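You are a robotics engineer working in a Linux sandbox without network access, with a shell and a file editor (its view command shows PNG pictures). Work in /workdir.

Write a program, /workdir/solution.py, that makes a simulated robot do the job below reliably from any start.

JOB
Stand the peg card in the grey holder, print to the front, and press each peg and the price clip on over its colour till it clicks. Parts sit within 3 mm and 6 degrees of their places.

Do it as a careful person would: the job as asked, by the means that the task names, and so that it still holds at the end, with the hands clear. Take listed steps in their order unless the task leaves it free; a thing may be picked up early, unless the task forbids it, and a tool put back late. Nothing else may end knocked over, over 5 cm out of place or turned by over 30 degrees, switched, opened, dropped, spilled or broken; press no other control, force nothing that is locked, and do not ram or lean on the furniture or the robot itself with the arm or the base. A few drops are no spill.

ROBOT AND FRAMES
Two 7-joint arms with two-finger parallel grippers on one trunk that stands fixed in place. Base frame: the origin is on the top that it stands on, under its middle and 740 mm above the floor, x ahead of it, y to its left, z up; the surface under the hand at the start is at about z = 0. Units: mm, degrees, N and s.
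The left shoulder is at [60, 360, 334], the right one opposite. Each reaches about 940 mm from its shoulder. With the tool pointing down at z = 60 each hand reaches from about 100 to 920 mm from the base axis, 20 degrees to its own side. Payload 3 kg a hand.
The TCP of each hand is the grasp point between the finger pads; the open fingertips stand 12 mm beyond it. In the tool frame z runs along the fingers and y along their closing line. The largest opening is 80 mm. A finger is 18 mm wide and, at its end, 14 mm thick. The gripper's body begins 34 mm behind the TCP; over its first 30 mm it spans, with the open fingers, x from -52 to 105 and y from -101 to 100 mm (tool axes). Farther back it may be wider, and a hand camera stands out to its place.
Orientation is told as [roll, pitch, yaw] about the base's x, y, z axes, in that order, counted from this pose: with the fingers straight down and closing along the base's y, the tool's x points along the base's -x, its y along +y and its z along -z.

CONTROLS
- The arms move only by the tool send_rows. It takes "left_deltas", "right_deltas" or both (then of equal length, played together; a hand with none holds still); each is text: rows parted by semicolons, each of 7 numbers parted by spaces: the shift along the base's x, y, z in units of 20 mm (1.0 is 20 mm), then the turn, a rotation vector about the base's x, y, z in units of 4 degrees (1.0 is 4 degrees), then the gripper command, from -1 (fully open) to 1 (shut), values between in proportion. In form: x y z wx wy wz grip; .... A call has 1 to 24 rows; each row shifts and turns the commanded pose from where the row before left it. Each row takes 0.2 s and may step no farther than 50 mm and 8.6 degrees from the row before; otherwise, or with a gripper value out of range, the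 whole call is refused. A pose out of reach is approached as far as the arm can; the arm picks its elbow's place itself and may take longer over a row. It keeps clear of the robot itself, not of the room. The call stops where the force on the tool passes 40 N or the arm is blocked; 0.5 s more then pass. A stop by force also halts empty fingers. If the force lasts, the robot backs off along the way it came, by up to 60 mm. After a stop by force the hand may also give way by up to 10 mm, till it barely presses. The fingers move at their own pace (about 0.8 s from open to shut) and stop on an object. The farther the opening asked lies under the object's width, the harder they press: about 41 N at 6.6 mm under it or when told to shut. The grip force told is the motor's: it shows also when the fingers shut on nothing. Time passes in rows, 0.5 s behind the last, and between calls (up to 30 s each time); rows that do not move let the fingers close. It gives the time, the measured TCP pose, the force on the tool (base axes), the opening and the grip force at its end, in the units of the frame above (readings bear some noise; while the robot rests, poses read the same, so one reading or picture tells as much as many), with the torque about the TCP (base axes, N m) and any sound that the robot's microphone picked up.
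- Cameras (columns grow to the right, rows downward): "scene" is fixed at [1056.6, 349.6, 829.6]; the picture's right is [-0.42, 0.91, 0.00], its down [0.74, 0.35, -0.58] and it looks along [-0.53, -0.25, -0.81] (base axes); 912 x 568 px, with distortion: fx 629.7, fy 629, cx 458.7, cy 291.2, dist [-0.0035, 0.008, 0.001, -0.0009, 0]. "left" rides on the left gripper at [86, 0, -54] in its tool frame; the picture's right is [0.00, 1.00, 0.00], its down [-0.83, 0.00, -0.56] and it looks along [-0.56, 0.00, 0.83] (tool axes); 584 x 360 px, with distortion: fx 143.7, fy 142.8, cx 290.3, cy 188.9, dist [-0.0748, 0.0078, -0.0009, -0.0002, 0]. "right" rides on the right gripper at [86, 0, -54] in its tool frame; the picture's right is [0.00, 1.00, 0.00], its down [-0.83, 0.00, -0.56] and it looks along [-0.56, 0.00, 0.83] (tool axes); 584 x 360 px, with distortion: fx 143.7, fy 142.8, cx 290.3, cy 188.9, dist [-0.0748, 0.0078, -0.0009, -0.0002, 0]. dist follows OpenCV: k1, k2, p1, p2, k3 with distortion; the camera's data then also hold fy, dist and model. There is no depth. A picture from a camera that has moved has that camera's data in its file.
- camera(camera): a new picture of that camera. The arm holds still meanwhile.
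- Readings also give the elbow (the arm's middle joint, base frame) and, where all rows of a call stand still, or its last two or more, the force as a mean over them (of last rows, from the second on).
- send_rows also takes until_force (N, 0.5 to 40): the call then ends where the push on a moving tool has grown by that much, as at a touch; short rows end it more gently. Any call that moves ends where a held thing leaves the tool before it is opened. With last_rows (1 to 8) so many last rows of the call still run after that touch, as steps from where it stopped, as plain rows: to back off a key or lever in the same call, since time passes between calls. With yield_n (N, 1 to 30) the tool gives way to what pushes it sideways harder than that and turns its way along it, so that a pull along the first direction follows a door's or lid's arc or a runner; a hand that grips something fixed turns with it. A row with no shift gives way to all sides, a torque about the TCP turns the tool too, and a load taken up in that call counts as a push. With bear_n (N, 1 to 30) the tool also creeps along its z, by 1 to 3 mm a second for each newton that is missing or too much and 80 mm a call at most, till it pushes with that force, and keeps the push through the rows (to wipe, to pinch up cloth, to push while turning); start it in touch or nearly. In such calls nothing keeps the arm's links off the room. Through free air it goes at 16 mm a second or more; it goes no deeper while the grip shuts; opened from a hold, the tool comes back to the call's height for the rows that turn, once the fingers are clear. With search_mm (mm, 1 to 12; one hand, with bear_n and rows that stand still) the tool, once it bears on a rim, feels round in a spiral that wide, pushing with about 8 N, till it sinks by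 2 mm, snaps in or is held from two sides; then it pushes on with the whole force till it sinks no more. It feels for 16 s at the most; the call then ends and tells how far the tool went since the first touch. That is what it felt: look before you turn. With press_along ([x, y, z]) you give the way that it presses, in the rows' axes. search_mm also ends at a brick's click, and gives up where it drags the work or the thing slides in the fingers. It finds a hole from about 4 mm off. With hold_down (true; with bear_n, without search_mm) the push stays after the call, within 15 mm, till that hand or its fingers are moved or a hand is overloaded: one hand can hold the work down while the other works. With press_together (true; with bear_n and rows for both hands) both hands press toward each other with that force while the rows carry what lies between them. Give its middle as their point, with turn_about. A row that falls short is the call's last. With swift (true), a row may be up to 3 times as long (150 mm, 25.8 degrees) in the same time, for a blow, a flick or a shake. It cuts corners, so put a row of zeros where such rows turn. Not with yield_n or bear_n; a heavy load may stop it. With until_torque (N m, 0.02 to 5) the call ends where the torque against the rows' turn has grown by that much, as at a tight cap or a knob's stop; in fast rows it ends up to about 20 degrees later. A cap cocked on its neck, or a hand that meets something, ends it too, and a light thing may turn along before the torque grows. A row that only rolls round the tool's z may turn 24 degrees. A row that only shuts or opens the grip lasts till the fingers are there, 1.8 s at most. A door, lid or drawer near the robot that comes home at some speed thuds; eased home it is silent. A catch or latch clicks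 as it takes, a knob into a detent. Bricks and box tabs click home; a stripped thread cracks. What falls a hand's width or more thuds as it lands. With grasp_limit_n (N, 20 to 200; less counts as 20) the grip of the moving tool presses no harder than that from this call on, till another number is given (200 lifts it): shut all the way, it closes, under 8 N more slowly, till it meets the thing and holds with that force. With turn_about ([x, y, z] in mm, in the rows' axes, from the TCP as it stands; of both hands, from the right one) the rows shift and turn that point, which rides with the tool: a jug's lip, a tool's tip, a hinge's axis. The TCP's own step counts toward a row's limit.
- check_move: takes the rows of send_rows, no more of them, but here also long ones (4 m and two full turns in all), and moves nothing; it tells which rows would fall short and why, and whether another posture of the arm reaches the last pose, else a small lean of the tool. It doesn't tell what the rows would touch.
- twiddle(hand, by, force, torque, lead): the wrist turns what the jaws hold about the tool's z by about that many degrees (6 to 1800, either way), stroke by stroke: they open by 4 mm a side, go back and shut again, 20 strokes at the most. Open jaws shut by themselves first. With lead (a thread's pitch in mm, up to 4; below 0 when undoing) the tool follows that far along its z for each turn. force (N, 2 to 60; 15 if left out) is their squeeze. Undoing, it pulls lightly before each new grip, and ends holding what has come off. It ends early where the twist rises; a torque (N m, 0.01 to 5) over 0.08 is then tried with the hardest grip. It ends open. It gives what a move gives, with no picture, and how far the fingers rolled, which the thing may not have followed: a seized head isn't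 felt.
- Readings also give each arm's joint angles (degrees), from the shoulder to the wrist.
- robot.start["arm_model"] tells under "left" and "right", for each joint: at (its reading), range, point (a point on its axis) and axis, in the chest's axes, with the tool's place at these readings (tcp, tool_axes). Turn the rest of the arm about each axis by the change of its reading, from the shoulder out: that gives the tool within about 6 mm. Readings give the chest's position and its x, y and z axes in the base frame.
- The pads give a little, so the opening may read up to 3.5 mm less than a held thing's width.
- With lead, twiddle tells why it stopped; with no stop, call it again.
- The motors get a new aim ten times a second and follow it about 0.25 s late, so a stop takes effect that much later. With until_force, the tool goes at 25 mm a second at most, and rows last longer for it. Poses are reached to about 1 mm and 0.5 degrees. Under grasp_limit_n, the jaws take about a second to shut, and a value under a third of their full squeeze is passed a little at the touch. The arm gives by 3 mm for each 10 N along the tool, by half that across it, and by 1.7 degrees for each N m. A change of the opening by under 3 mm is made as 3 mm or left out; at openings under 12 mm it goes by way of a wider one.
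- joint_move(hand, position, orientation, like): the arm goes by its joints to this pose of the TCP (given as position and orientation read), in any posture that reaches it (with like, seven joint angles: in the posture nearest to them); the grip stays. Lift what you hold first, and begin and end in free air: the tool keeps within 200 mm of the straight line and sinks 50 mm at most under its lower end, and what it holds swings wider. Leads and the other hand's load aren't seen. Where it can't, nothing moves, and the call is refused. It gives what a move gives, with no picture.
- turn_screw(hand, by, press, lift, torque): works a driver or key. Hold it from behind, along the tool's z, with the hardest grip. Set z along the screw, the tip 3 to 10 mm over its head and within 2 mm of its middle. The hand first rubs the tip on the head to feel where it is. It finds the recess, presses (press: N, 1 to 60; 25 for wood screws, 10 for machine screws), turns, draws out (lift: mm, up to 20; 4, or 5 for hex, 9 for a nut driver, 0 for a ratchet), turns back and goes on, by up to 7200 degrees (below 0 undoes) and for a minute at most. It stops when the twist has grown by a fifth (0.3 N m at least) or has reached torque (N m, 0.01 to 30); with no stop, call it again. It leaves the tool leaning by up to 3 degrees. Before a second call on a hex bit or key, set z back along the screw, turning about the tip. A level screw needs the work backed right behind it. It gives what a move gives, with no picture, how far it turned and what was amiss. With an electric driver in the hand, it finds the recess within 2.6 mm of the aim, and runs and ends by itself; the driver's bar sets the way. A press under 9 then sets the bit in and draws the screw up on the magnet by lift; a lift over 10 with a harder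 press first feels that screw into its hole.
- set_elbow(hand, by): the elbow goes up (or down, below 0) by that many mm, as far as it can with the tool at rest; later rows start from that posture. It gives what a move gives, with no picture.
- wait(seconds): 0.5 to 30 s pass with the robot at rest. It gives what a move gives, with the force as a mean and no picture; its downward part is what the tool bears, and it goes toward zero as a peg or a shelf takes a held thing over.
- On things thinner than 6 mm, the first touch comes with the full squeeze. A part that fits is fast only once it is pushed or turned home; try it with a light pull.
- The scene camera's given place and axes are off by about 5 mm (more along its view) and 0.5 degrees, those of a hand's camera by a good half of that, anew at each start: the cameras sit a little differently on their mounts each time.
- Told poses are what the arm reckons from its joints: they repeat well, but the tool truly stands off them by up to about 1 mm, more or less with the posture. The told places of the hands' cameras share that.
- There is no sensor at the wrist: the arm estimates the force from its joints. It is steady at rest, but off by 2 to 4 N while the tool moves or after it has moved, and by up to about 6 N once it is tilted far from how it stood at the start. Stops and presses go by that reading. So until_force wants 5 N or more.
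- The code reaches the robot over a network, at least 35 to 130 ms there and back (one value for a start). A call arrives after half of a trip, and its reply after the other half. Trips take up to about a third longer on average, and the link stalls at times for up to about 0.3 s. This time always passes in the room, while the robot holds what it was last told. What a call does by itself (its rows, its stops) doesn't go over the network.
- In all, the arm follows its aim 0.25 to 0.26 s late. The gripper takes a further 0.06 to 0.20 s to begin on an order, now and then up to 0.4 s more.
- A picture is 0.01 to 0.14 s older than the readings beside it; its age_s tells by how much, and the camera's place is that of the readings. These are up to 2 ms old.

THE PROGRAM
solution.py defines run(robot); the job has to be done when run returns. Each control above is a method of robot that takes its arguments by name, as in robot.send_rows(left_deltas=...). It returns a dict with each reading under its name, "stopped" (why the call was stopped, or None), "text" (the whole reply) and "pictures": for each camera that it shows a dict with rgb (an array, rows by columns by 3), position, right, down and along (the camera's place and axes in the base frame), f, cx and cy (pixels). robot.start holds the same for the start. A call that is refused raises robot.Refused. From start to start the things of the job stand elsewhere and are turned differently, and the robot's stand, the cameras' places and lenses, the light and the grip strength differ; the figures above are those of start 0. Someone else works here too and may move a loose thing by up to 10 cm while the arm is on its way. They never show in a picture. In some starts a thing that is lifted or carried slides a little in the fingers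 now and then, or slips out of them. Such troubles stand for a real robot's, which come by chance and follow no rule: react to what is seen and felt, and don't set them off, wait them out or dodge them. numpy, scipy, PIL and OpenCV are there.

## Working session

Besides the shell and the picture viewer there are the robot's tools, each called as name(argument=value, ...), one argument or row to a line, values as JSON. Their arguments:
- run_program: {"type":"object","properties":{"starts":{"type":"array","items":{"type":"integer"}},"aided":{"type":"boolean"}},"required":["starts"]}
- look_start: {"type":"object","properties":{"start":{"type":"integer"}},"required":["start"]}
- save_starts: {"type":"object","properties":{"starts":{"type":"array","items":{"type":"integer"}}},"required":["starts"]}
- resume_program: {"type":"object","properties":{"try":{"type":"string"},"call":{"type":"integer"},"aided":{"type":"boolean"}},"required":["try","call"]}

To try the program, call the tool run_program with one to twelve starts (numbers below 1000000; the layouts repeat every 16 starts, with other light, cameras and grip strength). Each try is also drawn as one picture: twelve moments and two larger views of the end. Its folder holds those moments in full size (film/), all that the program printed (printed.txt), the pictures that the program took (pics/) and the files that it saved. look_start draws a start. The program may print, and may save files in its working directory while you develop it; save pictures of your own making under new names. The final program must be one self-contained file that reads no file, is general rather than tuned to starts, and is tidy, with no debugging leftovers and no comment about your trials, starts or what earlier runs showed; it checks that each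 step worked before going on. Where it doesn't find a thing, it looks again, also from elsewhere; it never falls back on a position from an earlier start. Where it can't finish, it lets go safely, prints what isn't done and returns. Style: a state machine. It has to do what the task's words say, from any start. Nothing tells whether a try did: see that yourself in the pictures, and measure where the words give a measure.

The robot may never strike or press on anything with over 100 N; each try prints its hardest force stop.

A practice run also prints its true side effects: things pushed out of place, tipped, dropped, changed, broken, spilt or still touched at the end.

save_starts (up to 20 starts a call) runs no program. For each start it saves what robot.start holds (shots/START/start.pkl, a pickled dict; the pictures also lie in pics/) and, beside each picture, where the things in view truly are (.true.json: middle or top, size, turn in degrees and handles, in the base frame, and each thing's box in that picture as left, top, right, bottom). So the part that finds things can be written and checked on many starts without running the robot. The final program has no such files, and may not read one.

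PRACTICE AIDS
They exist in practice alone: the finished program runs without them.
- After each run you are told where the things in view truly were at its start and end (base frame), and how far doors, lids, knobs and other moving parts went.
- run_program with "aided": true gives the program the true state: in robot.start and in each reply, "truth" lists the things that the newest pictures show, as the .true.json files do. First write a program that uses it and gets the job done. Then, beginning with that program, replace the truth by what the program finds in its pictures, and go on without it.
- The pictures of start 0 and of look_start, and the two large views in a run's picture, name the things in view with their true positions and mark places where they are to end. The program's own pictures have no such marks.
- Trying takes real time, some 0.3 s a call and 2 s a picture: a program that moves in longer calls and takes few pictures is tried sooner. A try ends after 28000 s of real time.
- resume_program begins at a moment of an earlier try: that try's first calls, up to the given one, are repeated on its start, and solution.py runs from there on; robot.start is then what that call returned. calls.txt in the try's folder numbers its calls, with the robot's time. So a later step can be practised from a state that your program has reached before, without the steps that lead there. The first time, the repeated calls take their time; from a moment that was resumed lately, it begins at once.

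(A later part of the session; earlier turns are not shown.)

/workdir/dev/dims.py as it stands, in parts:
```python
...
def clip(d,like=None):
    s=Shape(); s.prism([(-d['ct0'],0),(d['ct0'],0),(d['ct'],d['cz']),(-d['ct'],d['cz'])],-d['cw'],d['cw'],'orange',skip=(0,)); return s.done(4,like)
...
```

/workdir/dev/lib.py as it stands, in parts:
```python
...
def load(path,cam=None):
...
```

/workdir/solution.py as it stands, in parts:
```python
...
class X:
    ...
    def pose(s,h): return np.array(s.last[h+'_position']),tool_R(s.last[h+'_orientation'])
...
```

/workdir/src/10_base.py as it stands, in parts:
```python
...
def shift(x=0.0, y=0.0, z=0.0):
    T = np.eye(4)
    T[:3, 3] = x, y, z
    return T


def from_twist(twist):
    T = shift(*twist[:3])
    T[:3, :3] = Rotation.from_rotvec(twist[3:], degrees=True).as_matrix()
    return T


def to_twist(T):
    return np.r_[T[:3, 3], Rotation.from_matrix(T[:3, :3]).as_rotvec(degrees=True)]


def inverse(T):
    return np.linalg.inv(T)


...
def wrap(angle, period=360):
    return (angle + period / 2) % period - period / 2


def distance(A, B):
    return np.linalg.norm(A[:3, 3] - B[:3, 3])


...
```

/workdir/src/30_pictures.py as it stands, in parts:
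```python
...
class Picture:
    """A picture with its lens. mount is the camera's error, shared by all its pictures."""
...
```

```bash
cd /workdir && df -h . | tail -1 && python - <<'E'
import pickle,numpy as np
s=pickle.load(open('shots/1/start.pkl','rb'))
print([k for k in s])
print(s['arm_model']['right'])
print({k:v for k,v in s['pictures']['left'].items() if k!='rgb'})
for i in range(16):
    s=pickle.load(open(f'shots/{i}/start.pkl','rb'))
    print(i,s['left_position'],s['right_position'],s['left_orientation'],s['chest position'],s['chest axes'][0], s['arm_model']['right']['joints'][1]['point'] if 'joints' in s['arm_model']['right'] else '')
E
cat runs/006_start1/pics/004_right.json; echo; head -12 runs/006_start1/calls.txt | cut -c1-200; cat runs/006_start1/probe.txt | cut -c1-250
```

```text
/dev/vda        252G  1.7G   80G   3% /
['stopped', 'text', 'time_s', 'left_position', 'left_orientation', 'left_ft_force', 'left_wrist_torque', 'left_gripper_width', 'left_gripper_force', 'left_joint angles', 'left_elbow', 'right_position', 'right_orientation', 'right_ft_force', 'right_wrist_torque', 'right_gripper_width', 'right_gripper_force', 'right_joint angles', 'right_elbow', 'chest position', 'chest axes', 'pictures', 'arm_model']
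{'at': [2.55, -42.64, -0.36, 155.55, -0.25, 67.03, 2.25], 'range': [[-164.0, 164.0], [-99.0, 99.0], [-164.0, 164.0], [6.0, 174.0], [-164.0, 164.0], [-33.0, 179.0], [-209.0, 119.0]], 'point': [[60.0, -360.0, 0.0], [60.0, -360.0, 0.0], [-153.8, -369.5, 232.5], [-93.2, -367.3, 288.4], [292.3, -351.6, 214.9], [292.3, -351.6, 214.9], [380.4, -348.0, 108.0]], 'axis': [[0.0, 0.0, 1.0], [-0.0444, 0.999, 0.0], [-0.6767, -0.0301, 0.7356], [-0.0399, 0.9992, 0.0042], [0.9203, 0.0384, -0.3892], [-0.0415, 0.9991, 0.0003], [0.0012, 0.0003, -1.0]], 'slides': [False, False, False, False, False, False, False], 'tcp': [380.5, -347.9, 8.0], 'tool_axes': [[-1.0, -0.0023, -0.0012], [-0.0023, 1.0, 0.0003], [0.0012, 0.0003, -1.0]]}
{'position': array([477.6,  94.1, 311.9]), 'right': array([1.2e-03, 1.0e+00, 9.0e-04]), 'down': array([ 0.8274, -0.0016,  0.5617]), 'along': array([ 5.617e-01,  1.000e-04, -8.274e-01]), 'f': 143.7, 'cx': 290.3, 'cy': 188.9, 'fy': 142.8, 'dist': array([-0.0748,  0.0078, -0.0009, -0.0002,  0.    ]), 'model': 'radial', 'age_s': 0.028}
0 [570.8, 393.1, 313.4] [549.1, -98.3, 248.4] [0.0, 0.0, 0.0] [-0.0, -0.0, 334.0] [1.0, -0.0002, 0.0] 
1 [563.7, 93.8, 258.5] [380.4, -347.9, 342.0] [0.0, 0.0, 0.0] [-0.0, 0.0, 333.9] [1.0, 0.0004, 0.0] 
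2 [677.7, 12.4, 280.6] [351.8, -416.5, 351.5] [0.0, 0.0, 0.0] [0.1, -0.0, 333.9] [1.0, 0.0004, 0.0] 
3 [551.0, 25.9, 286.9] [497.9, -317.4, 344.6] [0.0, 0.0, 0.0] [0.0, 0.0, 333.9] [1.0, 0.0004, 0.0] 
4 [553.1, 85.7, 322.4] [497.4, -389.7, 299.2] [0.0, 0.0, 0.1] [0.2, 0.1, 333.9] [1.0, 0.0004, 0.0] 
5 [539.2, 2.6, 266.7] [440.0, -410.7, 349.6] [0.0, 0.0, 0.1] [-0.0, -0.0, 333.9] [1.0, 0.0004, 0.0] 
6 [565.7, 62.7, 331.1] [457.6, -299.3, 267.1] [0.1, 0.0, -0.1] [-0.1, 0.1, 333.9] [1.0, 0.0004, 0.0] 
7 [619.4, 125.9, 324.8] [533.9, -359.0, 331.6] [0.0, 0.0, 0.1] [-0.1, 0.0, 334.0] [1.0, 0.0004, 0.0] 
8 [555.1, 71.4, 296.2] [482.4, -498.1, 255.7] [0.0, 0.0, 0.0] [0.0, -0.2, 334.1] [1.0, 0.0004, 0.0] 
9 [638.4, 103.9, 326.0] [458.7, -312.5, 322.3] [0.0, 0.0, 0.0] [-0.1, -0.1, 334.0] [1.0, 0.0, 0.0] 
10 [622.3, 118.4, 302.2] [467.0, -311.8, 264.9] [0.0, 0.0, 0.1] [0.1, -0.1, 334.1] [1.0, 0.0004, 0.0] 
11 [566.5, 89.1, 349.7] [485.1, -272.8, 270.2] [0.0, 0.0, 0.0] [-0.1, -0.1, 334.0] [1.0, 0.0, 0.0] 
12 [586.4, 76.1, 282.2] [536.2, -449.0, 318.0] [0.0, 0.0, 0.0] [0.2, 0.1, 333.9] [1.0, 0.0004, 0.0] 
13 [533.0, 100.4, 297.2] [450.7, -358.3, 340.7] [0.0, 0.1, 0.1] [-0.1, 0.1, 334.0] [1.0, 0.0, 0.0] 
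14 [480.7, 468.4, 264.6] [683.3, -145.9, 331.5] [0.1, 0.1, -0.1] [-0.1, 0.0, 333.9] [1.0, 0.0, 0.0] 
15 [613.4, 69.6, 266.8] [549.0, -371.0, 294.0] [0.2, 0.0, -0.1] [-0.2, 0.0, 334.2] [1.0, 0.0004, 0.0] 
{"position": [242.5, -149.5, 363.8], "right": [-0.0005, 1.0, -0.001], "down": [0.8262, 0.001, 0.5634], "along": [0.5634, -0.0006, -0.8262], "f": 143.7, "cx": 290.3, "cy": 188.9, "fy": 142.8, "dist": [-0.0748, 0.0078, -0.0009, -0.0002, 0], "model": "radial", "age_s": 0.016}
1 1.4 s send_rows
2 3.4 s send_rows
3 4.9 s send_rows
4 5.0 s camera
5 7.4 s send_rows
6 7.5 s camera
7 10.0 s send_rows
8 10.1 s camera
9 12.4 s send_rows
10 12.5 s camera
11 12.6 s camera
12 18.5 s send_rows
74.18591581611005 -105.81408418388995 [-50.7, -29.4, -43.0, 117.0, -19.8, 85.6, 17.5] [-61.6, -793.9, 480.4]
l yello [109.0, -187.0] r179 yaw 5.0 0:21 other arm 32.0 | -12:20,21 other arm 19.0 | 12:23,24 ot's body 16.0 | -24:20,21 other arm 32.0 | 24:23,24 ot's body 16.0
l yello [109.0, -187.0] r179 yaw 185.0 0:20,21 other arm 25.0 | -12:21 other arm 43.0 | 12:20,21 other arm 38.0 | -24:23,24 ot's body 15.0 | 24:20,21 other arm 37.0
l green [145.0, -184.0] r195 yaw 5.0 0:OK | -12:21 other arm 9.0 | 12:OK | -24:23,24 ot's body 22.0 | 24:OK
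l green [145.0, -184.0] r195 yaw 185.0 0:21 other arm 25.0 | -12:OK | 12:21 other arm 42.0 | -24:OK | 24:21 other arm 34.0
l yello [181.0, -181.0] r216 yaw 5.0 0:OK | -12:OK | 12:OK | -24:21 other arm 13.0 | 24:OK
l yello [181.0, -181.0] r216 yaw 185.0 0:OK | -12:OK | 12:OK | -24:OK | 24:21 other arm 13.0
```

```bash
cd /workdir && cat > src/50_arm.py <<'E'
# ---------------------------------------------------------------- arms

ROW_SHIFT, ROW_TURN, CALL_ROWS = 44.0, 7.8, 24
ARM_GIVE = 0.3          # mm for each N along the tool
WRIST_BACK, WRIST_OFFSET, WRIST_RANGE, ROLL_RANGE = 207.0, 88.0, (200.0, 708.0), 160.0


class Trouble(Exception):
    """A step did not go as planned."""


def step_between(A, B):
    """The shift and the rotation vector, in the base's axes, that lead from A to B."""
    return B[:3, 3] - A[:3, 3], to_twist(B @ inverse(A))[3:]


def line(A, B, step=ROW_SHIFT):
    """The poses after A on the straight way to B."""
    move, turn = step_between(A, B)
    count = int(max(np.linalg.norm(move) / step, np.linalg.norm(turn) / ROW_TURN)) + 1
    return [from_twist(np.r_[A[:3, 3] + part * move, part * turn]) @ shift(*-A[:3, 3]) @ A
            for part in np.arange(1, count + 1) / count]


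def at_height(T, z):
    return shift(z=z - T[2, 3]) @ T


class Arm:
    """One arm with its hand and camera. Both arms share the newest readings."""

    def __init__(self, robot, name, readings):
        self.robot, self.name, self.readings = robot, name, readings
        self.shoulder = np.add(readings['chest position'], readings['arm_model'][name]['point'][1])
        self.side = np.sign(self.shoulder[1])
        self.asked_opening = self.opening
        self.mount = np.zeros(6)
        self.heard = ''

    def reading(self, key):
        return self.readings[f'{self.name}_{key}']

    @property
    def T(self):
        return pose(self.reading('position'), *self.reading('orientation')[::-1])

    @property
    def opening(self):
        return self.reading('gripper_width')

    @property
    def force(self):
        return np.array(self.reading('ft_force'))

    def to_polar(self, T):
        """Bearing and range from the shoulder, height, the wrist's roll, and two leans."""
        x, y, _ = T[:3, 3] - self.shoulder
        bearing = np.degrees(np.arctan2(y, x))
        yaw = np.degrees(np.arctan2(T[1, 0] - T[0, 1], T[0, 0] + T[1, 1]))
        lean = to_twist(pose(yaw=-yaw) @ T)[3:5]
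        return np.r_[bearing, np.hypot(x, y), T[2, 3], wrap(yaw - bearing + 45 * self.side), lean]

    def from_polar(self, bearing, radius, z, roll, *lean):
        return (pose((*self.shoulder[:2], z), bearing) @ pose((radius, 0, 0), roll - 45 * self.side)
                @ from_twist(np.r_[0, 0, 0, lean, 0]))

    def swing(self, A, B):
        """The poses after A on an arc round the shoulder to B, within the wrist's range."""
        a, b = self.to_polar(A), self.to_polar(B)
        bearing, radius, z, roll, *lean = b - a
        length = np.linalg.norm([np.radians(bearing) * max(a[1], b[1]), radius, z])
        turn = abs(bearing + roll) + np.linalg.norm(lean)
        count = int(max(length / ROW_SHIFT, turn / ROW_TURN)) + 1
        return [self.from_polar(*q) for q in np.linspace(a, b, count + 1)[1:]]

    def spans(self, T):
        """Whether the arm's lengths and the wrist's roll allow this pose."""
        out = T[:3, 3] + WRIST_BACK * T[:3, 2] - self.shoulder
        along = out @ T[:3, 2]
        stretch = np.hypot(np.linalg.norm(out - along * T[:3, 2]) - WRIST_OFFSET, along)
        return WRIST_RANGE[0] < stretch < WRIST_RANGE[1] and abs(self.to_polar(T)[3]) < ROLL_RANGE

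    def rows(self, poses):
        """The rows that lead from the first pose through the others, as a named argument."""
        grip = np.clip(1 - self.asked_opening / 40, -1, 1)
        steps = [step_between(A, B) for A, B in zip(poses, poses[1:])]
        text = '; '.join(' '.join(f'{v:.5f}' for v in (*move / 20, *turn / 4, grip)) for move, turn in steps)
        return {f'{self.name}_deltas': text}

    def can_follow(self, legs):
        """Ask the robot whether the legs, each a list of poses, are in reach one after another."""
        for stride in itertools.count(1):
            poses = [T for leg in legs for T in leg[::-stride][::-1]]
            if len(poses) <= CALL_ROWS:
                break
        try:
            return 'fall short' not in self.robot.check_move(**self.rows([self.T] + poses))['text']
        except self.robot.Refused:
            return False

    def follow(self, poses, **options):
        """Move through the poses. Gives why the move was stopped, or None."""
        poses, self.heard = [self.T] + poses, ''
        for i in range(0, len(poses) - 1, CALL_ROWS):
            reply = self.robot.send_rows(**self.rows(poses[i:i + CALL_ROWS + 1]), **options)
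            self.readings.update(reply)
            self.heard += str(reply.get('heard') or '')
            if reply['stopped']:
                return reply['stopped']
        return None

    def travel(self, poses):
        stopped = self.follow(poses)
        if stopped or distance(self.T, poses[-1]) > 12:
            raise Trouble(f'the {self.name} hand did not arrive: {stopped or "out of reach"}')

    def move(self, goal, step=ROW_SHIFT, **options):
        return self.follow(line(self.T, goal, step), **options)

    def set_opening(self, width):
        self.asked_opening = width
        self.move(self.T)

    def look(self):
        data = self.robot.camera(camera=self.name)['pictures'][self.name]
        return Picture(data, self.mount, self.T, self.opening)


E
cat > dev/tap.py <<'E'


# ======== dev logging ========
import pickle as _pk, time as _tm, traceback as _tb
class _Tap:
    def __init__(s, robot):
        s._r = robot; s.Refused = robot.Refused; s.start = {k: v for k, v in robot.start.items() if k != 'truth'}
        s.log = [('start', {}, s._strip(robot.start))]; s.n = 0
    def _strip(s, r):
        r = dict(r)
        if r.get('pictures'):
            r['pictures'] = {c: {**p, 'rgb': cv2.imencode('.png', p['rgb'])[1].tobytes()} for c, p in r['pictures'].items()}
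        return r
    def __getattr__(s, name):
        f = getattr(s._r, name)
        def call(**k):
            try: r = f(**k)
            except s.Refused as e:
                s.log.append((name, k, {'refused': str(e)})); note('REFUSED', name, str(e)[:200]); raise
            s.log.append((name, k, s._strip(r))); s.n += 1
            if name == 'check_move': note('  #%d check' % s.n, r['text'][:140].replace('\n', ' '))
            elif name == 'camera': note('  #%d camera' % s.n, k['camera'])
            else:
                for h in ('left', 'right'):
                    if h + '_deltas' in k or k.get('hand') == h:
                        note('  #%d t%.0f' % (s.n, r['time_s']), h[0], r[h + '_position'], r[h + '_orientation'], 'F', r[h + '_ft_force'], 'w', r[h + '_gripper_width'], r[h + '_gripper_force'], {a: b for a, b in k.items() if 'deltas' not in a} or '', r.get('heard') or '', (r['stopped'] or '')[:110])
            s.truth = r.get('truth')
            return {k: v for k, v in r.items() if k != 'truth'}
        return call
_notes = []
def note(*a):
    with np.printoptions(precision=2, suppress=True, linewidth=250):
        _notes.append(' '.join(str(x) for x in a))
_run = run
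def run(robot):
    t = _Tap(robot)
    try: _run(t)
    except Exception:
        note(_tb.format_exc()); raise
    finally:
        _pk.dump(t.log, open('calls.pkl', 'wb')); open('notes.txt', 'w').write('\n'.join(_notes) + '\n')
E
cat > dev/e6.py <<'E'
def run(robot):
    R=dict(robot.start); arms=[Arm(robot,n,R) for n in('left','right')]
    o,h=sorted(arms,key=lambda a:abs(a.T[1,3])); s=h.side
    up=at_height(o.T,420); o.travel(line(o.T,up)+o.swing(up,pose((420,-s*340,450))))
    for x,y,yaw in [(280,150,0),(400,190,-90*s),(620,150,-90*s),(730,130,180)]:
        h.travel(h.swing(h.T,pose((x,s*y,310),yaw))); h.look()
    robot.camera(camera='scene')
    for x,y,yaw in [(680,250,-90*s),(500,60,90*s),(330,170,-45*s)]:
        h.follow(h.swing(h.T,pose((x,s*y,250),yaw))); h.look()
E
cat > dev/build.sh <<'E'
#!/bin/bash
# build.sh final | dev [extra files]
cd /workdir
if [ "$1" = final ]; then cat src/[1-9]*.py > solution.py
else shift; cat src/[1-9]*.py "$@" dev/tap.py > solution.py; fi
python -m py_compile solution.py && wc -l solution.py; rm -rf __pycache__
E
chmod +x dev/build.sh; dev/build.sh dev dev/e6.py
```

```text
675 solution.py
```

run_program(
  starts=[0,1,2,3,4,5,6,7],
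  aided=true,
)

```text
start 0: the program ran to its end; ended at 28 s after 16 calls; force stops 0; side effects: none; picture: runs/007_start0/film.png
truly, at the start (base frame, mm): peg card middle [466.0, -31.0, 65.0], turned 173.0 degrees; red peg middle [685.0, 178.0, 46.0], turned -168.0 degrees; yellow peg middle [861.0, 215.0, 46.0], turned -168.0 degrees; green peg middle [203.0, 229.0, 46.0], turned 172.0 degrees; blue peg middle [274.0, 219.0, 46.0], turned 172.0 degrees; red peg middle [167.0, 234.0, 46.0], turned 172.0 degrees; yellow peg middle [756.0, 193.0, 46.0], turned -168.0 degrees; green peg middle [826.0, 208.0, 46.0], turned -168.0 degrees; blue peg middle [310.0, 214.0, 46.0], turned 172.0 degrees; red peg middle [239.0, 224.0, 46.0], turned 172.0 degrees; yellow peg middle [791.0, 200.0, 46.0], turned -168.0 degrees; green peg middle [132.0, 239.0, 46.0], turned 172.0 degrees; blue peg middle [720.0, 185.0, 46.0], turned -168.0 degrees; price clip middle [312.0, 114.0, 38.0], turned -174.0 degrees; leaflet middle [474.0, -225.0, 133.0], turned 169.0 degrees; card rest middle [466.0, -31.0, 14.0], turned 173.0 degrees
truly, at the end (base frame, mm): peg card middle [466.0, -31.0, 65.0], turned 173.0 degrees; red peg middle [685.0, 178.0, 46.0], turned -168.0 degrees; yellow peg middle [861.0, 215.0, 46.0], turned -168.0 degrees; green peg middle [203.0, 229.0, 46.0], turned 172.0 degrees; blue peg middle [274.0, 219.0, 46.0], turned 172.0 degrees; red peg middle [167.0, 234.0, 46.0], turned 172.0 degrees; yellow peg middle [756.0, 193.0, 46.0], turned -168.0 degrees; green peg middle [826.0, 208.0, 46.0], turned -168.0 degrees; blue peg middle [310.0, 214.0, 46.0], turned 172.0 degrees; red peg middle [239.0, 224.0, 46.0], turned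 172.0 degrees; yellow peg middle [791.0, 200.0, 46.0], turned -168.0 degrees; green peg middle [132.0, 239.0, 46.0], turned 172.0 degrees; blue peg middle [720.0, 185.0, 46.0], turned -168.0 degrees; price clip middle [312.0, 114.0, 38.0], turned -174.0 degrees; clip rail middle [312.0, 114.0, 15.0], turned -174.0 degrees; peg rail middle [221.0, 227.0, 15.0], turned 172.0 degrees

start 1: the program ran to its end; ended at 27 s after 16 calls; force stops 0; side effects: none; picture: runs/007_start1/film.png
truly, at the start (base frame, mm): peg card middle [526.0, 59.0, 65.0], turned 5.0 degrees; red peg middle [288.0, -172.0, 46.0], turned 5.0 degrees; yellow peg middle [109.0, -187.0, 46.0], turned 5.0 degrees; green peg middle [732.0, -201.0, 46.0], turned -26.0 degrees; blue peg middle [667.0, -169.0, 46.0], turned -26.0 degrees; red peg middle [764.0, -217.0, 46.0], turned -26.0 degrees; yellow peg middle [216.0, -178.0, 46.0], turned 5.0 degrees; green peg middle [145.0, -184.0, 46.0], turned 5.0 degrees; blue peg middle [635.0, -153.0, 46.0], turned -26.0 degrees; red peg middle [700.0, -185.0, 46.0], turned -26.0 degrees; yellow peg middle [181.0, -181.0, 46.0], turned 5.0 degrees; green peg middle [796.0, -233.0, 46.0], turned -26.0 degrees; blue peg middle [252.0, -175.0, 46.0], turned 5.0 degrees; price clip middle [826.0, 39.0, 38.0], turned 4.0 degrees; leaflet middle [575.0, 236.0, 133.0], turned -7.0 degrees; card rest middle [526.0, 59.0, 14.0], turned 5.0 degrees
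truly, at the end (base frame, mm): peg card middle [526.0, 59.0, 65.0], turned 5.0 degrees; red peg middle [288.0, -172.0, 46.0], turned 5.0 degrees; yellow peg middle [109.0, -187.0, 46.0], turned 5.0 degrees; green peg middle [732.0, -201.0, 46.0], turned -26.0 degrees; blue peg middle [667.0, -169.0, 46.0], turned -26.0 degrees; red peg middle [764.0, -217.0, 46.0], turned -26.0 degrees; yellow peg middle [216.0, -178.0, 46.0], turned 5.0 degrees; green peg middle [145.0, -184.0, 46.0], turned 5.0 degrees; blue peg middle [635.0, -153.0, 46.0], turned -26.0 degrees; red peg middle [700.0, -185.0, 46.0], turned -26.0 degrees; yellow peg middle [181.0, -181.0, 46.0], turned 5.0 degrees; green peg middle [796.0, -233.0, 46.0], turned -26.0 degrees; blue peg middle [252.0, -175.0, 46.0], turned 5.0 degrees; price clip middle [826.0, 39.0, 38.0], turned 4.0 degrees; peg rail middle [199.0, -179.0, 15.0], turned 5.0 degrees; card rest middle [526.0, 59.0, 14.0], turned 5.0 degrees

start 2: the program ran to its end; ended at 28 s after 16 calls; force stops 0; side effects: none; picture: runs/007_start2/film.png
truly, at the start (base frame, mm): peg card middle [482.0, -21.0, 65.0], turned 0.0 degrees; red peg middle [339.0, -255.0, 46.0], turned 28.0 degrees; yellow peg middle [181.0, -341.0, 46.0], turned 28.0 degrees; green peg middle [618.0, -201.0, 46.0], turned 5.0 degrees; blue peg middle [547.0, -207.0, 46.0], turned 5.0 degrees; red peg middle [654.0, -197.0, 46.0], turned 5.0 degrees; yellow peg middle [276.0, -289.0, 46.0], turned 28.0 degrees; green peg middle [212.0, -324.0, 46.0], turned 28.0 degrees; blue peg middle [511.0, -211.0, 46.0], turned 5.0 degrees; red peg middle [582.0, -204.0, 46.0], turned 5.0 degrees; yellow peg middle [244.0, -307.0, 46.0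], turned 28.0 degrees; green peg middle [690.0, -194.0, 46.0], turned 5.0 degrees; blue peg middle [307.0, -272.0, 46.0], turned 28.0 degrees; price clip middle [706.0, -105.0, 38.0], turned 26.0 degrees; clip rail middle [706.0, -105.0, 15.0], turned 26.0 degrees; leaflet middle [508.0, 187.0, 133.0], turned 10.0 degrees
truly, at the end (base frame, mm): peg card middle [482.0, -21.0, 65.0], turned 0.0 degrees; red peg middle [339.0, -255.0, 46.0], turned 28.0 degrees; yellow peg middle [181.0, -341.0, 46.0], turned 28.0 degrees; green peg middle [618.0, -201.0, 46.0], turned 5.0 degrees; blue peg middle [547.0, -207.0, 46.0], turned 5.0 degrees; red peg middle [654.0, -197.0, 46.0], turned 5.0 degrees; yellow peg middle [276.0, -289.0, 46.0], turned 28.0 degrees; green peg middle [212.0, -324.0, 46.0], turned 28.0 degrees; blue peg middle [511.0, -211.0, 46.0], turned 5.0 degrees; red peg middle [582.0, -204.0, 46.0], turned 5.0 degrees; yellow peg middle [244.0, -307.0, 46.0], turned 28.0 degrees; green peg middle [690.0, -194.0, 46.0], turned 5.0 degrees; blue peg middle [307.0, -272.0, 46.0], turned 28.0 degrees; price clip middle [706.0, -105.0, 38.0], turned 26.0 degrees; peg rail middle [260.0, -298.0, 15.0], turned 28.0 degrees; card rest middle [482.0, -21.0, 14.0], turned 0.0 degrees

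start 3: the program ran to its end; ended at 29 s after 16 calls; force stops 0; side effects: none; picture: runs/007_start3/film.png
truly, at the start (base frame, mm): peg card middle [466.0, -2.0, 65.0], turned 10.0 degrees; red peg middle [481.0, -215.0, 46.0], turned -9.0 degrees; yellow peg middle [303.0, -187.0, 46.0], turned -9.0 degrees; green peg middle [774.0, -192.0, 46.0], turned 5.0 degrees; blue peg middle [702.0, -199.0, 46.0], turned 5.0 degrees; red peg middle [810.0, -189.0, 46.0], turned 5.0 degrees; yellow peg middle [410.0, -204.0, 46.0], turned -9.0 degrees; green peg middle [338.0, -192.0, 46.0], turned -9.0 degrees; blue peg middle [666.0, -202.0, 46.0], turned 5.0 degrees; red peg middle [738.0, -196.0, 46.0], turned 5.0 degrees; yellow peg middle [374.0, -198.0, 46.0], turned -9.0 degrees; green peg middle [846.0, -186.0, 46.0], turned 5.0 degrees; blue peg middle [445.0, -209.0, 46.0], turned -9.0 degrees; price clip middle [812.0, -3.0, 38.0], turned 32.0 degrees; card rest middle [466.0, -2.0, 14.0], turned 10.0 degrees; leaflet middle [517.0, 276.0, 133.0], turned 20.0 degrees
truly, at the end (base frame, mm): peg card middle [466.0, -2.0, 65.0], turned 10.0 degrees; red peg middle [481.0, -215.0, 46.0], turned -9.0 degrees; yellow peg middle [303.0, -187.0, 46.0], turned -9.0 degrees; green peg middle [774.0, -192.0, 46.0], turned 5.0 degrees; blue peg middle [702.0, -199.0, 46.0], turned 5.0 degrees; red peg middle [810.0, -189.0, 46.0], turned 5.0 degrees; yellow peg middle [410.0, -204.0, 46.0], turned -9.0 degrees; green peg middle [338.0, -192.0, 46.0], turned -9.0 degrees; blue peg middle [666.0, -202.0, 46.0], turned 5.0 degrees; red peg middle [738.0, -196.0, 46.0], turned 5.0 degrees; yellow peg middle [374.0, -198.0, 46.0],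 turned -9.0 degrees; green peg middle [846.0, -186.0, 46.0], turned 5.0 degrees; blue peg middle [445.0, -209.0, 46.0], turned -9.0 degrees; price clip middle [812.0, -3.0, 38.0], turned 32.0 degrees; peg rail middle [392.0, -201.0, 15.0], turned -9.0 degrees; card rest middle [466.0, -2.0, 14.0], turned 10.0 degrees

start 4: the program ran to its end; ended at 29 s after 16 calls; force stops 0; side effects: none; picture: runs/007_start4/film.png
truly, at the start (base frame, mm): peg card middle [569.0, 50.0, 65.0], turned 2.0 degrees; red peg middle [268.0, -222.0, 46.0], turned -37.0 degrees; yellow peg middle [126.0, -112.0, 46.0], turned -37.0 degrees; green peg middle [768.0, -185.0, 46.0], turned 29.0 degrees; blue peg middle [705.0, -219.0, 46.0], turned 29.0 degrees; red peg middle [800.0, -167.0, 46.0], turned 29.0 degrees; yellow peg middle [211.0, -178.0, 46.0], turned -37.0 degrees; green peg middle [154.0, -134.0, 46.0], turned -37.0 degrees; blue peg middle [673.0, -237.0, 46.0], turned 29.0 degrees; red peg middle [736.0, -202.0, 46.0], turned 29.0 degrees; yellow peg middle [183.0, -156.0, 46.0], turned -37.0 degrees; green peg middle [831.0, -150.0, 46.0], turned 29.0 degrees; blue peg middle [240.0, -200.0, 46.0], turned -37.0 degrees; price clip middle [732.0, -13.0, 38.0], turned -19.0 degrees; leaflet middle [583.0, 253.0, 133.0], turned -12.0 degrees; card rest middle [569.0, 50.0, 14.0], turned 2.0 degrees
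truly, at the end (base frame, mm): peg card middle [569.0, 50.0, 65.0], turned 2.0 degrees; red peg middle [268.0, -222.0, 46.0], turned -37.0 degrees; yellow peg middle [126.0, -112.0, 46.0], turned -37.0 degrees; green peg middle [768.0, -185.0, 46.0], turned 29.0 degrees; blue peg middle [705.0, -219.0, 46.0], turned 29.0 degrees; red peg middle [800.0, -167.0, 46.0], turned 29.0 degrees; yellow peg middle [211.0, -178.0, 46.0], turned -37.0 degrees; green peg middle [154.0, -134.0, 46.0], turned -37.0 degrees; blue peg middle [673.0, -237.0, 46.0], turned 29.0 degrees; red peg middle [736.0, -202.0, 46.0], turned 29.0 degrees; yellow peg middle [183.0, -156.0, 46.0], turned -37.0 degrees; green peg middle [831.0, -150.0, 46.0], turned 29.0 degrees; blue peg middle [240.0, -200.0, 46.0], turned -37.0 degrees; price clip middle [732.0, -13.0, 38.0], turned -19.0 degrees; peg rail middle [197.0, -167.0, 15.0], turned -37.0 degrees; card rest middle [569.0, 50.0, 14.0], turned 2.0 degrees

start 5: the program ran to its end; ended at 29 s after 16 calls; force stops 0; side effects: none; picture: runs/007_start5/film.png
truly, at the start (base frame, mm): peg card middle [577.0, 29.0, 65.0], turned 6.0 degrees; red peg middle [382.0, -250.0, 46.0], turned -12.0 degrees; yellow peg middle [206.0, -211.0, 46.0], turned -12.0 degrees; green peg middle [712.0, -263.0, 46.0], turned -21.0 degrees; blue peg middle [645.0, -237.0, 46.0], turned -21.0 degrees; red peg middle [746.0, -276.0, 46.0], turned -21.0 degrees; yellow peg middle [311.0, -234.0, 46.0], turned -12.0 degrees; green peg middle [241.0, -219.0, 46.0], turned -12.0 degrees; blue peg middle [612.0, -224.0, 46.0], turned -21.0 degrees; red peg middle [679.0, -250.0, 46.0], turned -21.0 degrees; yellow peg middle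 [276.0, -227.0, 46.0], turned -12.0 degrees; green peg middle [780.0, -289.0, 46.0], turned -21.0 degrees; blue peg middle [346.0, -242.0, 46.0], turned -12.0 degrees; price clip middle [732.0, -129.0, 38.0], turned -28.0 degrees; card rest middle [577.0, 29.0, 14.0], turned 6.0 degrees; leaflet middle [536.0, 201.0, 133.0], turned 2.0 degrees
truly, at the end (base frame, mm): peg card middle [577.0, 29.0, 65.0], turned 6.0 degrees; red peg middle [382.0, -250.0, 46.0], turned -12.0 degrees; yellow peg middle [206.0, -211.0, 46.0], turned -12.0 degrees; green peg middle [712.0, -263.0, 46.0], turned -21.0 degrees; blue peg middle [645.0, -237.0, 46.0], turned -21.0 degrees; red peg middle [746.0, -276.0, 46.0], turned -21.0 degrees; yellow peg middle [311.0, -234.0, 46.0], turned -12.0 degrees; green peg middle [241.0, -219.0, 46.0], turned -12.0 degrees; blue peg middle [612.0, -224.0, 46.0], turned -21.0 degrees; red peg middle [679.0, -250.0, 46.0], turned -21.0 degrees; yellow peg middle [276.0, -227.0, 46.0], turned -12.0 degrees; green peg middle [780.0, -289.0, 46.0], turned -21.0 degrees; blue peg middle [346.0, -242.0, 46.0], turned -12.0 degrees; price clip middle [732.0, -129.0, 38.0], turned -28.0 degrees; peg rail middle [294.0, -231.0, 15.0], turned -12.0 degrees; card rest middle [577.0, 29.0, 14.0], turned 6.0 degrees

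start 6: the program ran to its end; ended at 27 s after 16 calls; force stops 0; side effects: none; picture: runs/007_start6/film.png
truly, at the start (base frame, mm): peg card middle [476.0, 40.0, 65.0], turned 1.0 degrees; red peg middle [402.0, -269.0, 46.0], turned -4.0 degrees; yellow peg middle [223.0, -255.0, 46.0], turned -4.0 degrees; green peg middle [709.0, -145.0, 46.0], turned -11.0 degrees; blue peg middle [639.0, -131.0, 46.0], turned -11.0 degrees; red peg middle [745.0, -152.0, 46.0], turned -11.0 degrees; yellow peg middle [330.0, -263.0, 46.0], turned -4.0 degrees; green peg middle [259.0, -258.0, 46.0], turned -4.0 degrees; blue peg middle [603.0, -124.0, 46.0], turned -11.0 degrees; red peg middle [674.0, -138.0, 46.0], turned -11.0 degrees; yellow peg middle [294.0, -261.0, 46.0], turned -4.0 degrees; green peg middle [780.0, -159.0, 46.0], turned -11.0 degrees; blue peg middle [366.0, -266.0, 46.0], turned -4.0 degrees; price clip middle [754.0, 18.0, 38.0], turned -10.0 degrees; peg rail middle [312.0, -262.0, 15.0], turned -4.0 degrees; card rest middle [476.0, 40.0, 14.0], turned 1.0 degrees
truly, at the end (base frame, mm): peg card middle [476.0, 40.0, 65.0], turned 1.0 degrees; red peg middle [402.0, -269.0, 46.0], turned -4.0 degrees; yellow peg middle [223.0, -255.0, 46.0], turned -4.0 degrees; green peg middle [709.0, -145.0, 46.0], turned -11.0 degrees; blue peg middle [639.0, -131.0, 46.0], turned -11.0 degrees; red peg middle [745.0, -152.0, 46.0], turned -11.0 degrees; yellow peg middle [330.0, -263.0, 46.0], turned -4.0 degrees; green peg middle [259.0, -258.0, 46.0], turned -4.0 degrees; blue peg middle [603.0, -124.0, 46.0], turned -11.0 degrees; red peg middle [674.0, -138.0, 46.0], turned -11.0 degrees; yellow peg middle [294.0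, -261.0, 46.0], turned -4.0 degrees; green peg middle [780.0, -159.0, 46.0], turned -11.0 degrees; blue peg middle [366.0, -266.0, 46.0], turned -4.0 degrees; price clip middle [754.0, 18.0, 38.0], turned -10.0 degrees; peg rail middle [312.0, -262.0, 15.0], turned -4.0 degrees; card rest middle [476.0, 40.0, 14.0], turned 1.0 degrees

start 7: the program ran to its end; ended at 27 s after 16 calls; force stops 0; side effects: none; picture: runs/007_start7/film.png
truly, at the start (base frame, mm): peg card middle [587.0, 38.0, 65.0], turned 1.0 degrees; red peg middle [310.0, -135.0, 46.0], turned 22.0 degrees; green peg middle [690.0, -196.0, 46.0], turned 6.0 degrees; blue peg middle [618.0, -204.0, 46.0], turned 6.0 degrees; red peg middle [726.0, -192.0, 46.0], turned 6.0 degrees; yellow peg middle [243.0, -162.0, 46.0], turned 22.0 degrees; green peg middle [176.0, -189.0, 46.0], turned 22.0 degrees; blue peg middle [582.0, -208.0, 46.0], turned 6.0 degrees; red peg middle [654.0, -200.0, 46.0], turned 6.0 degrees; yellow peg middle [210.0, -176.0, 46.0], turned 22.0 degrees; green peg middle [761.0, -188.0, 46.0], turned 6.0 degrees; blue peg middle [276.0, -149.0, 46.0], turned 22.0 degrees; price clip middle [755.0, -95.0, 38.0], turned -7.0 degrees; leaflet middle [508.0, 210.0, 133.0], turned -8.0 degrees; card rest middle [587.0, 38.0, 14.0], turned 1.0 degrees; peg rail middle [672.0, -198.0, 15.0], turned 6.0 degrees
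truly, at the end (base frame, mm): peg card middle [587.0, 38.0, 65.0], turned 1.0 degrees; red peg middle [310.0, -135.0, 46.0], turned 22.0 degrees; yellow peg middle [143.0, -203.0, 46.0], turned 22.0 degrees; green peg middle [690.0, -196.0, 46.0], turned 6.0 degrees; blue peg middle [618.0, -204.0, 46.0], turned 6.0 degrees; red peg middle [726.0, -192.0, 46.0], turned 6.0 degrees; yellow peg middle [243.0, -162.0, 46.0], turned 22.0 degrees; green peg middle [176.0, -189.0, 46.0], turned 22.0 degrees; blue peg middle [582.0, -208.0, 46.0], turned 6.0 degrees; red peg middle [654.0, -200.0, 46.0], turned 6.0 degrees; yellow peg middle [210.0, -176.0, 46.0], turned 22.0 degrees; green peg middle [761.0, -188.0, 46.0], turned 6.0 degrees; blue peg middle [276.0, -149.0, 46.0], turned 22.0 degrees; price clip middle [755.0, -95.0, 38.0], turned -7.0 degrees; peg rail middle [226.0, -169.0, 15.0], turned 22.0 degrees; leaflet middle [508.0, 210.0, 133.0], turned -8.0 degrees
```

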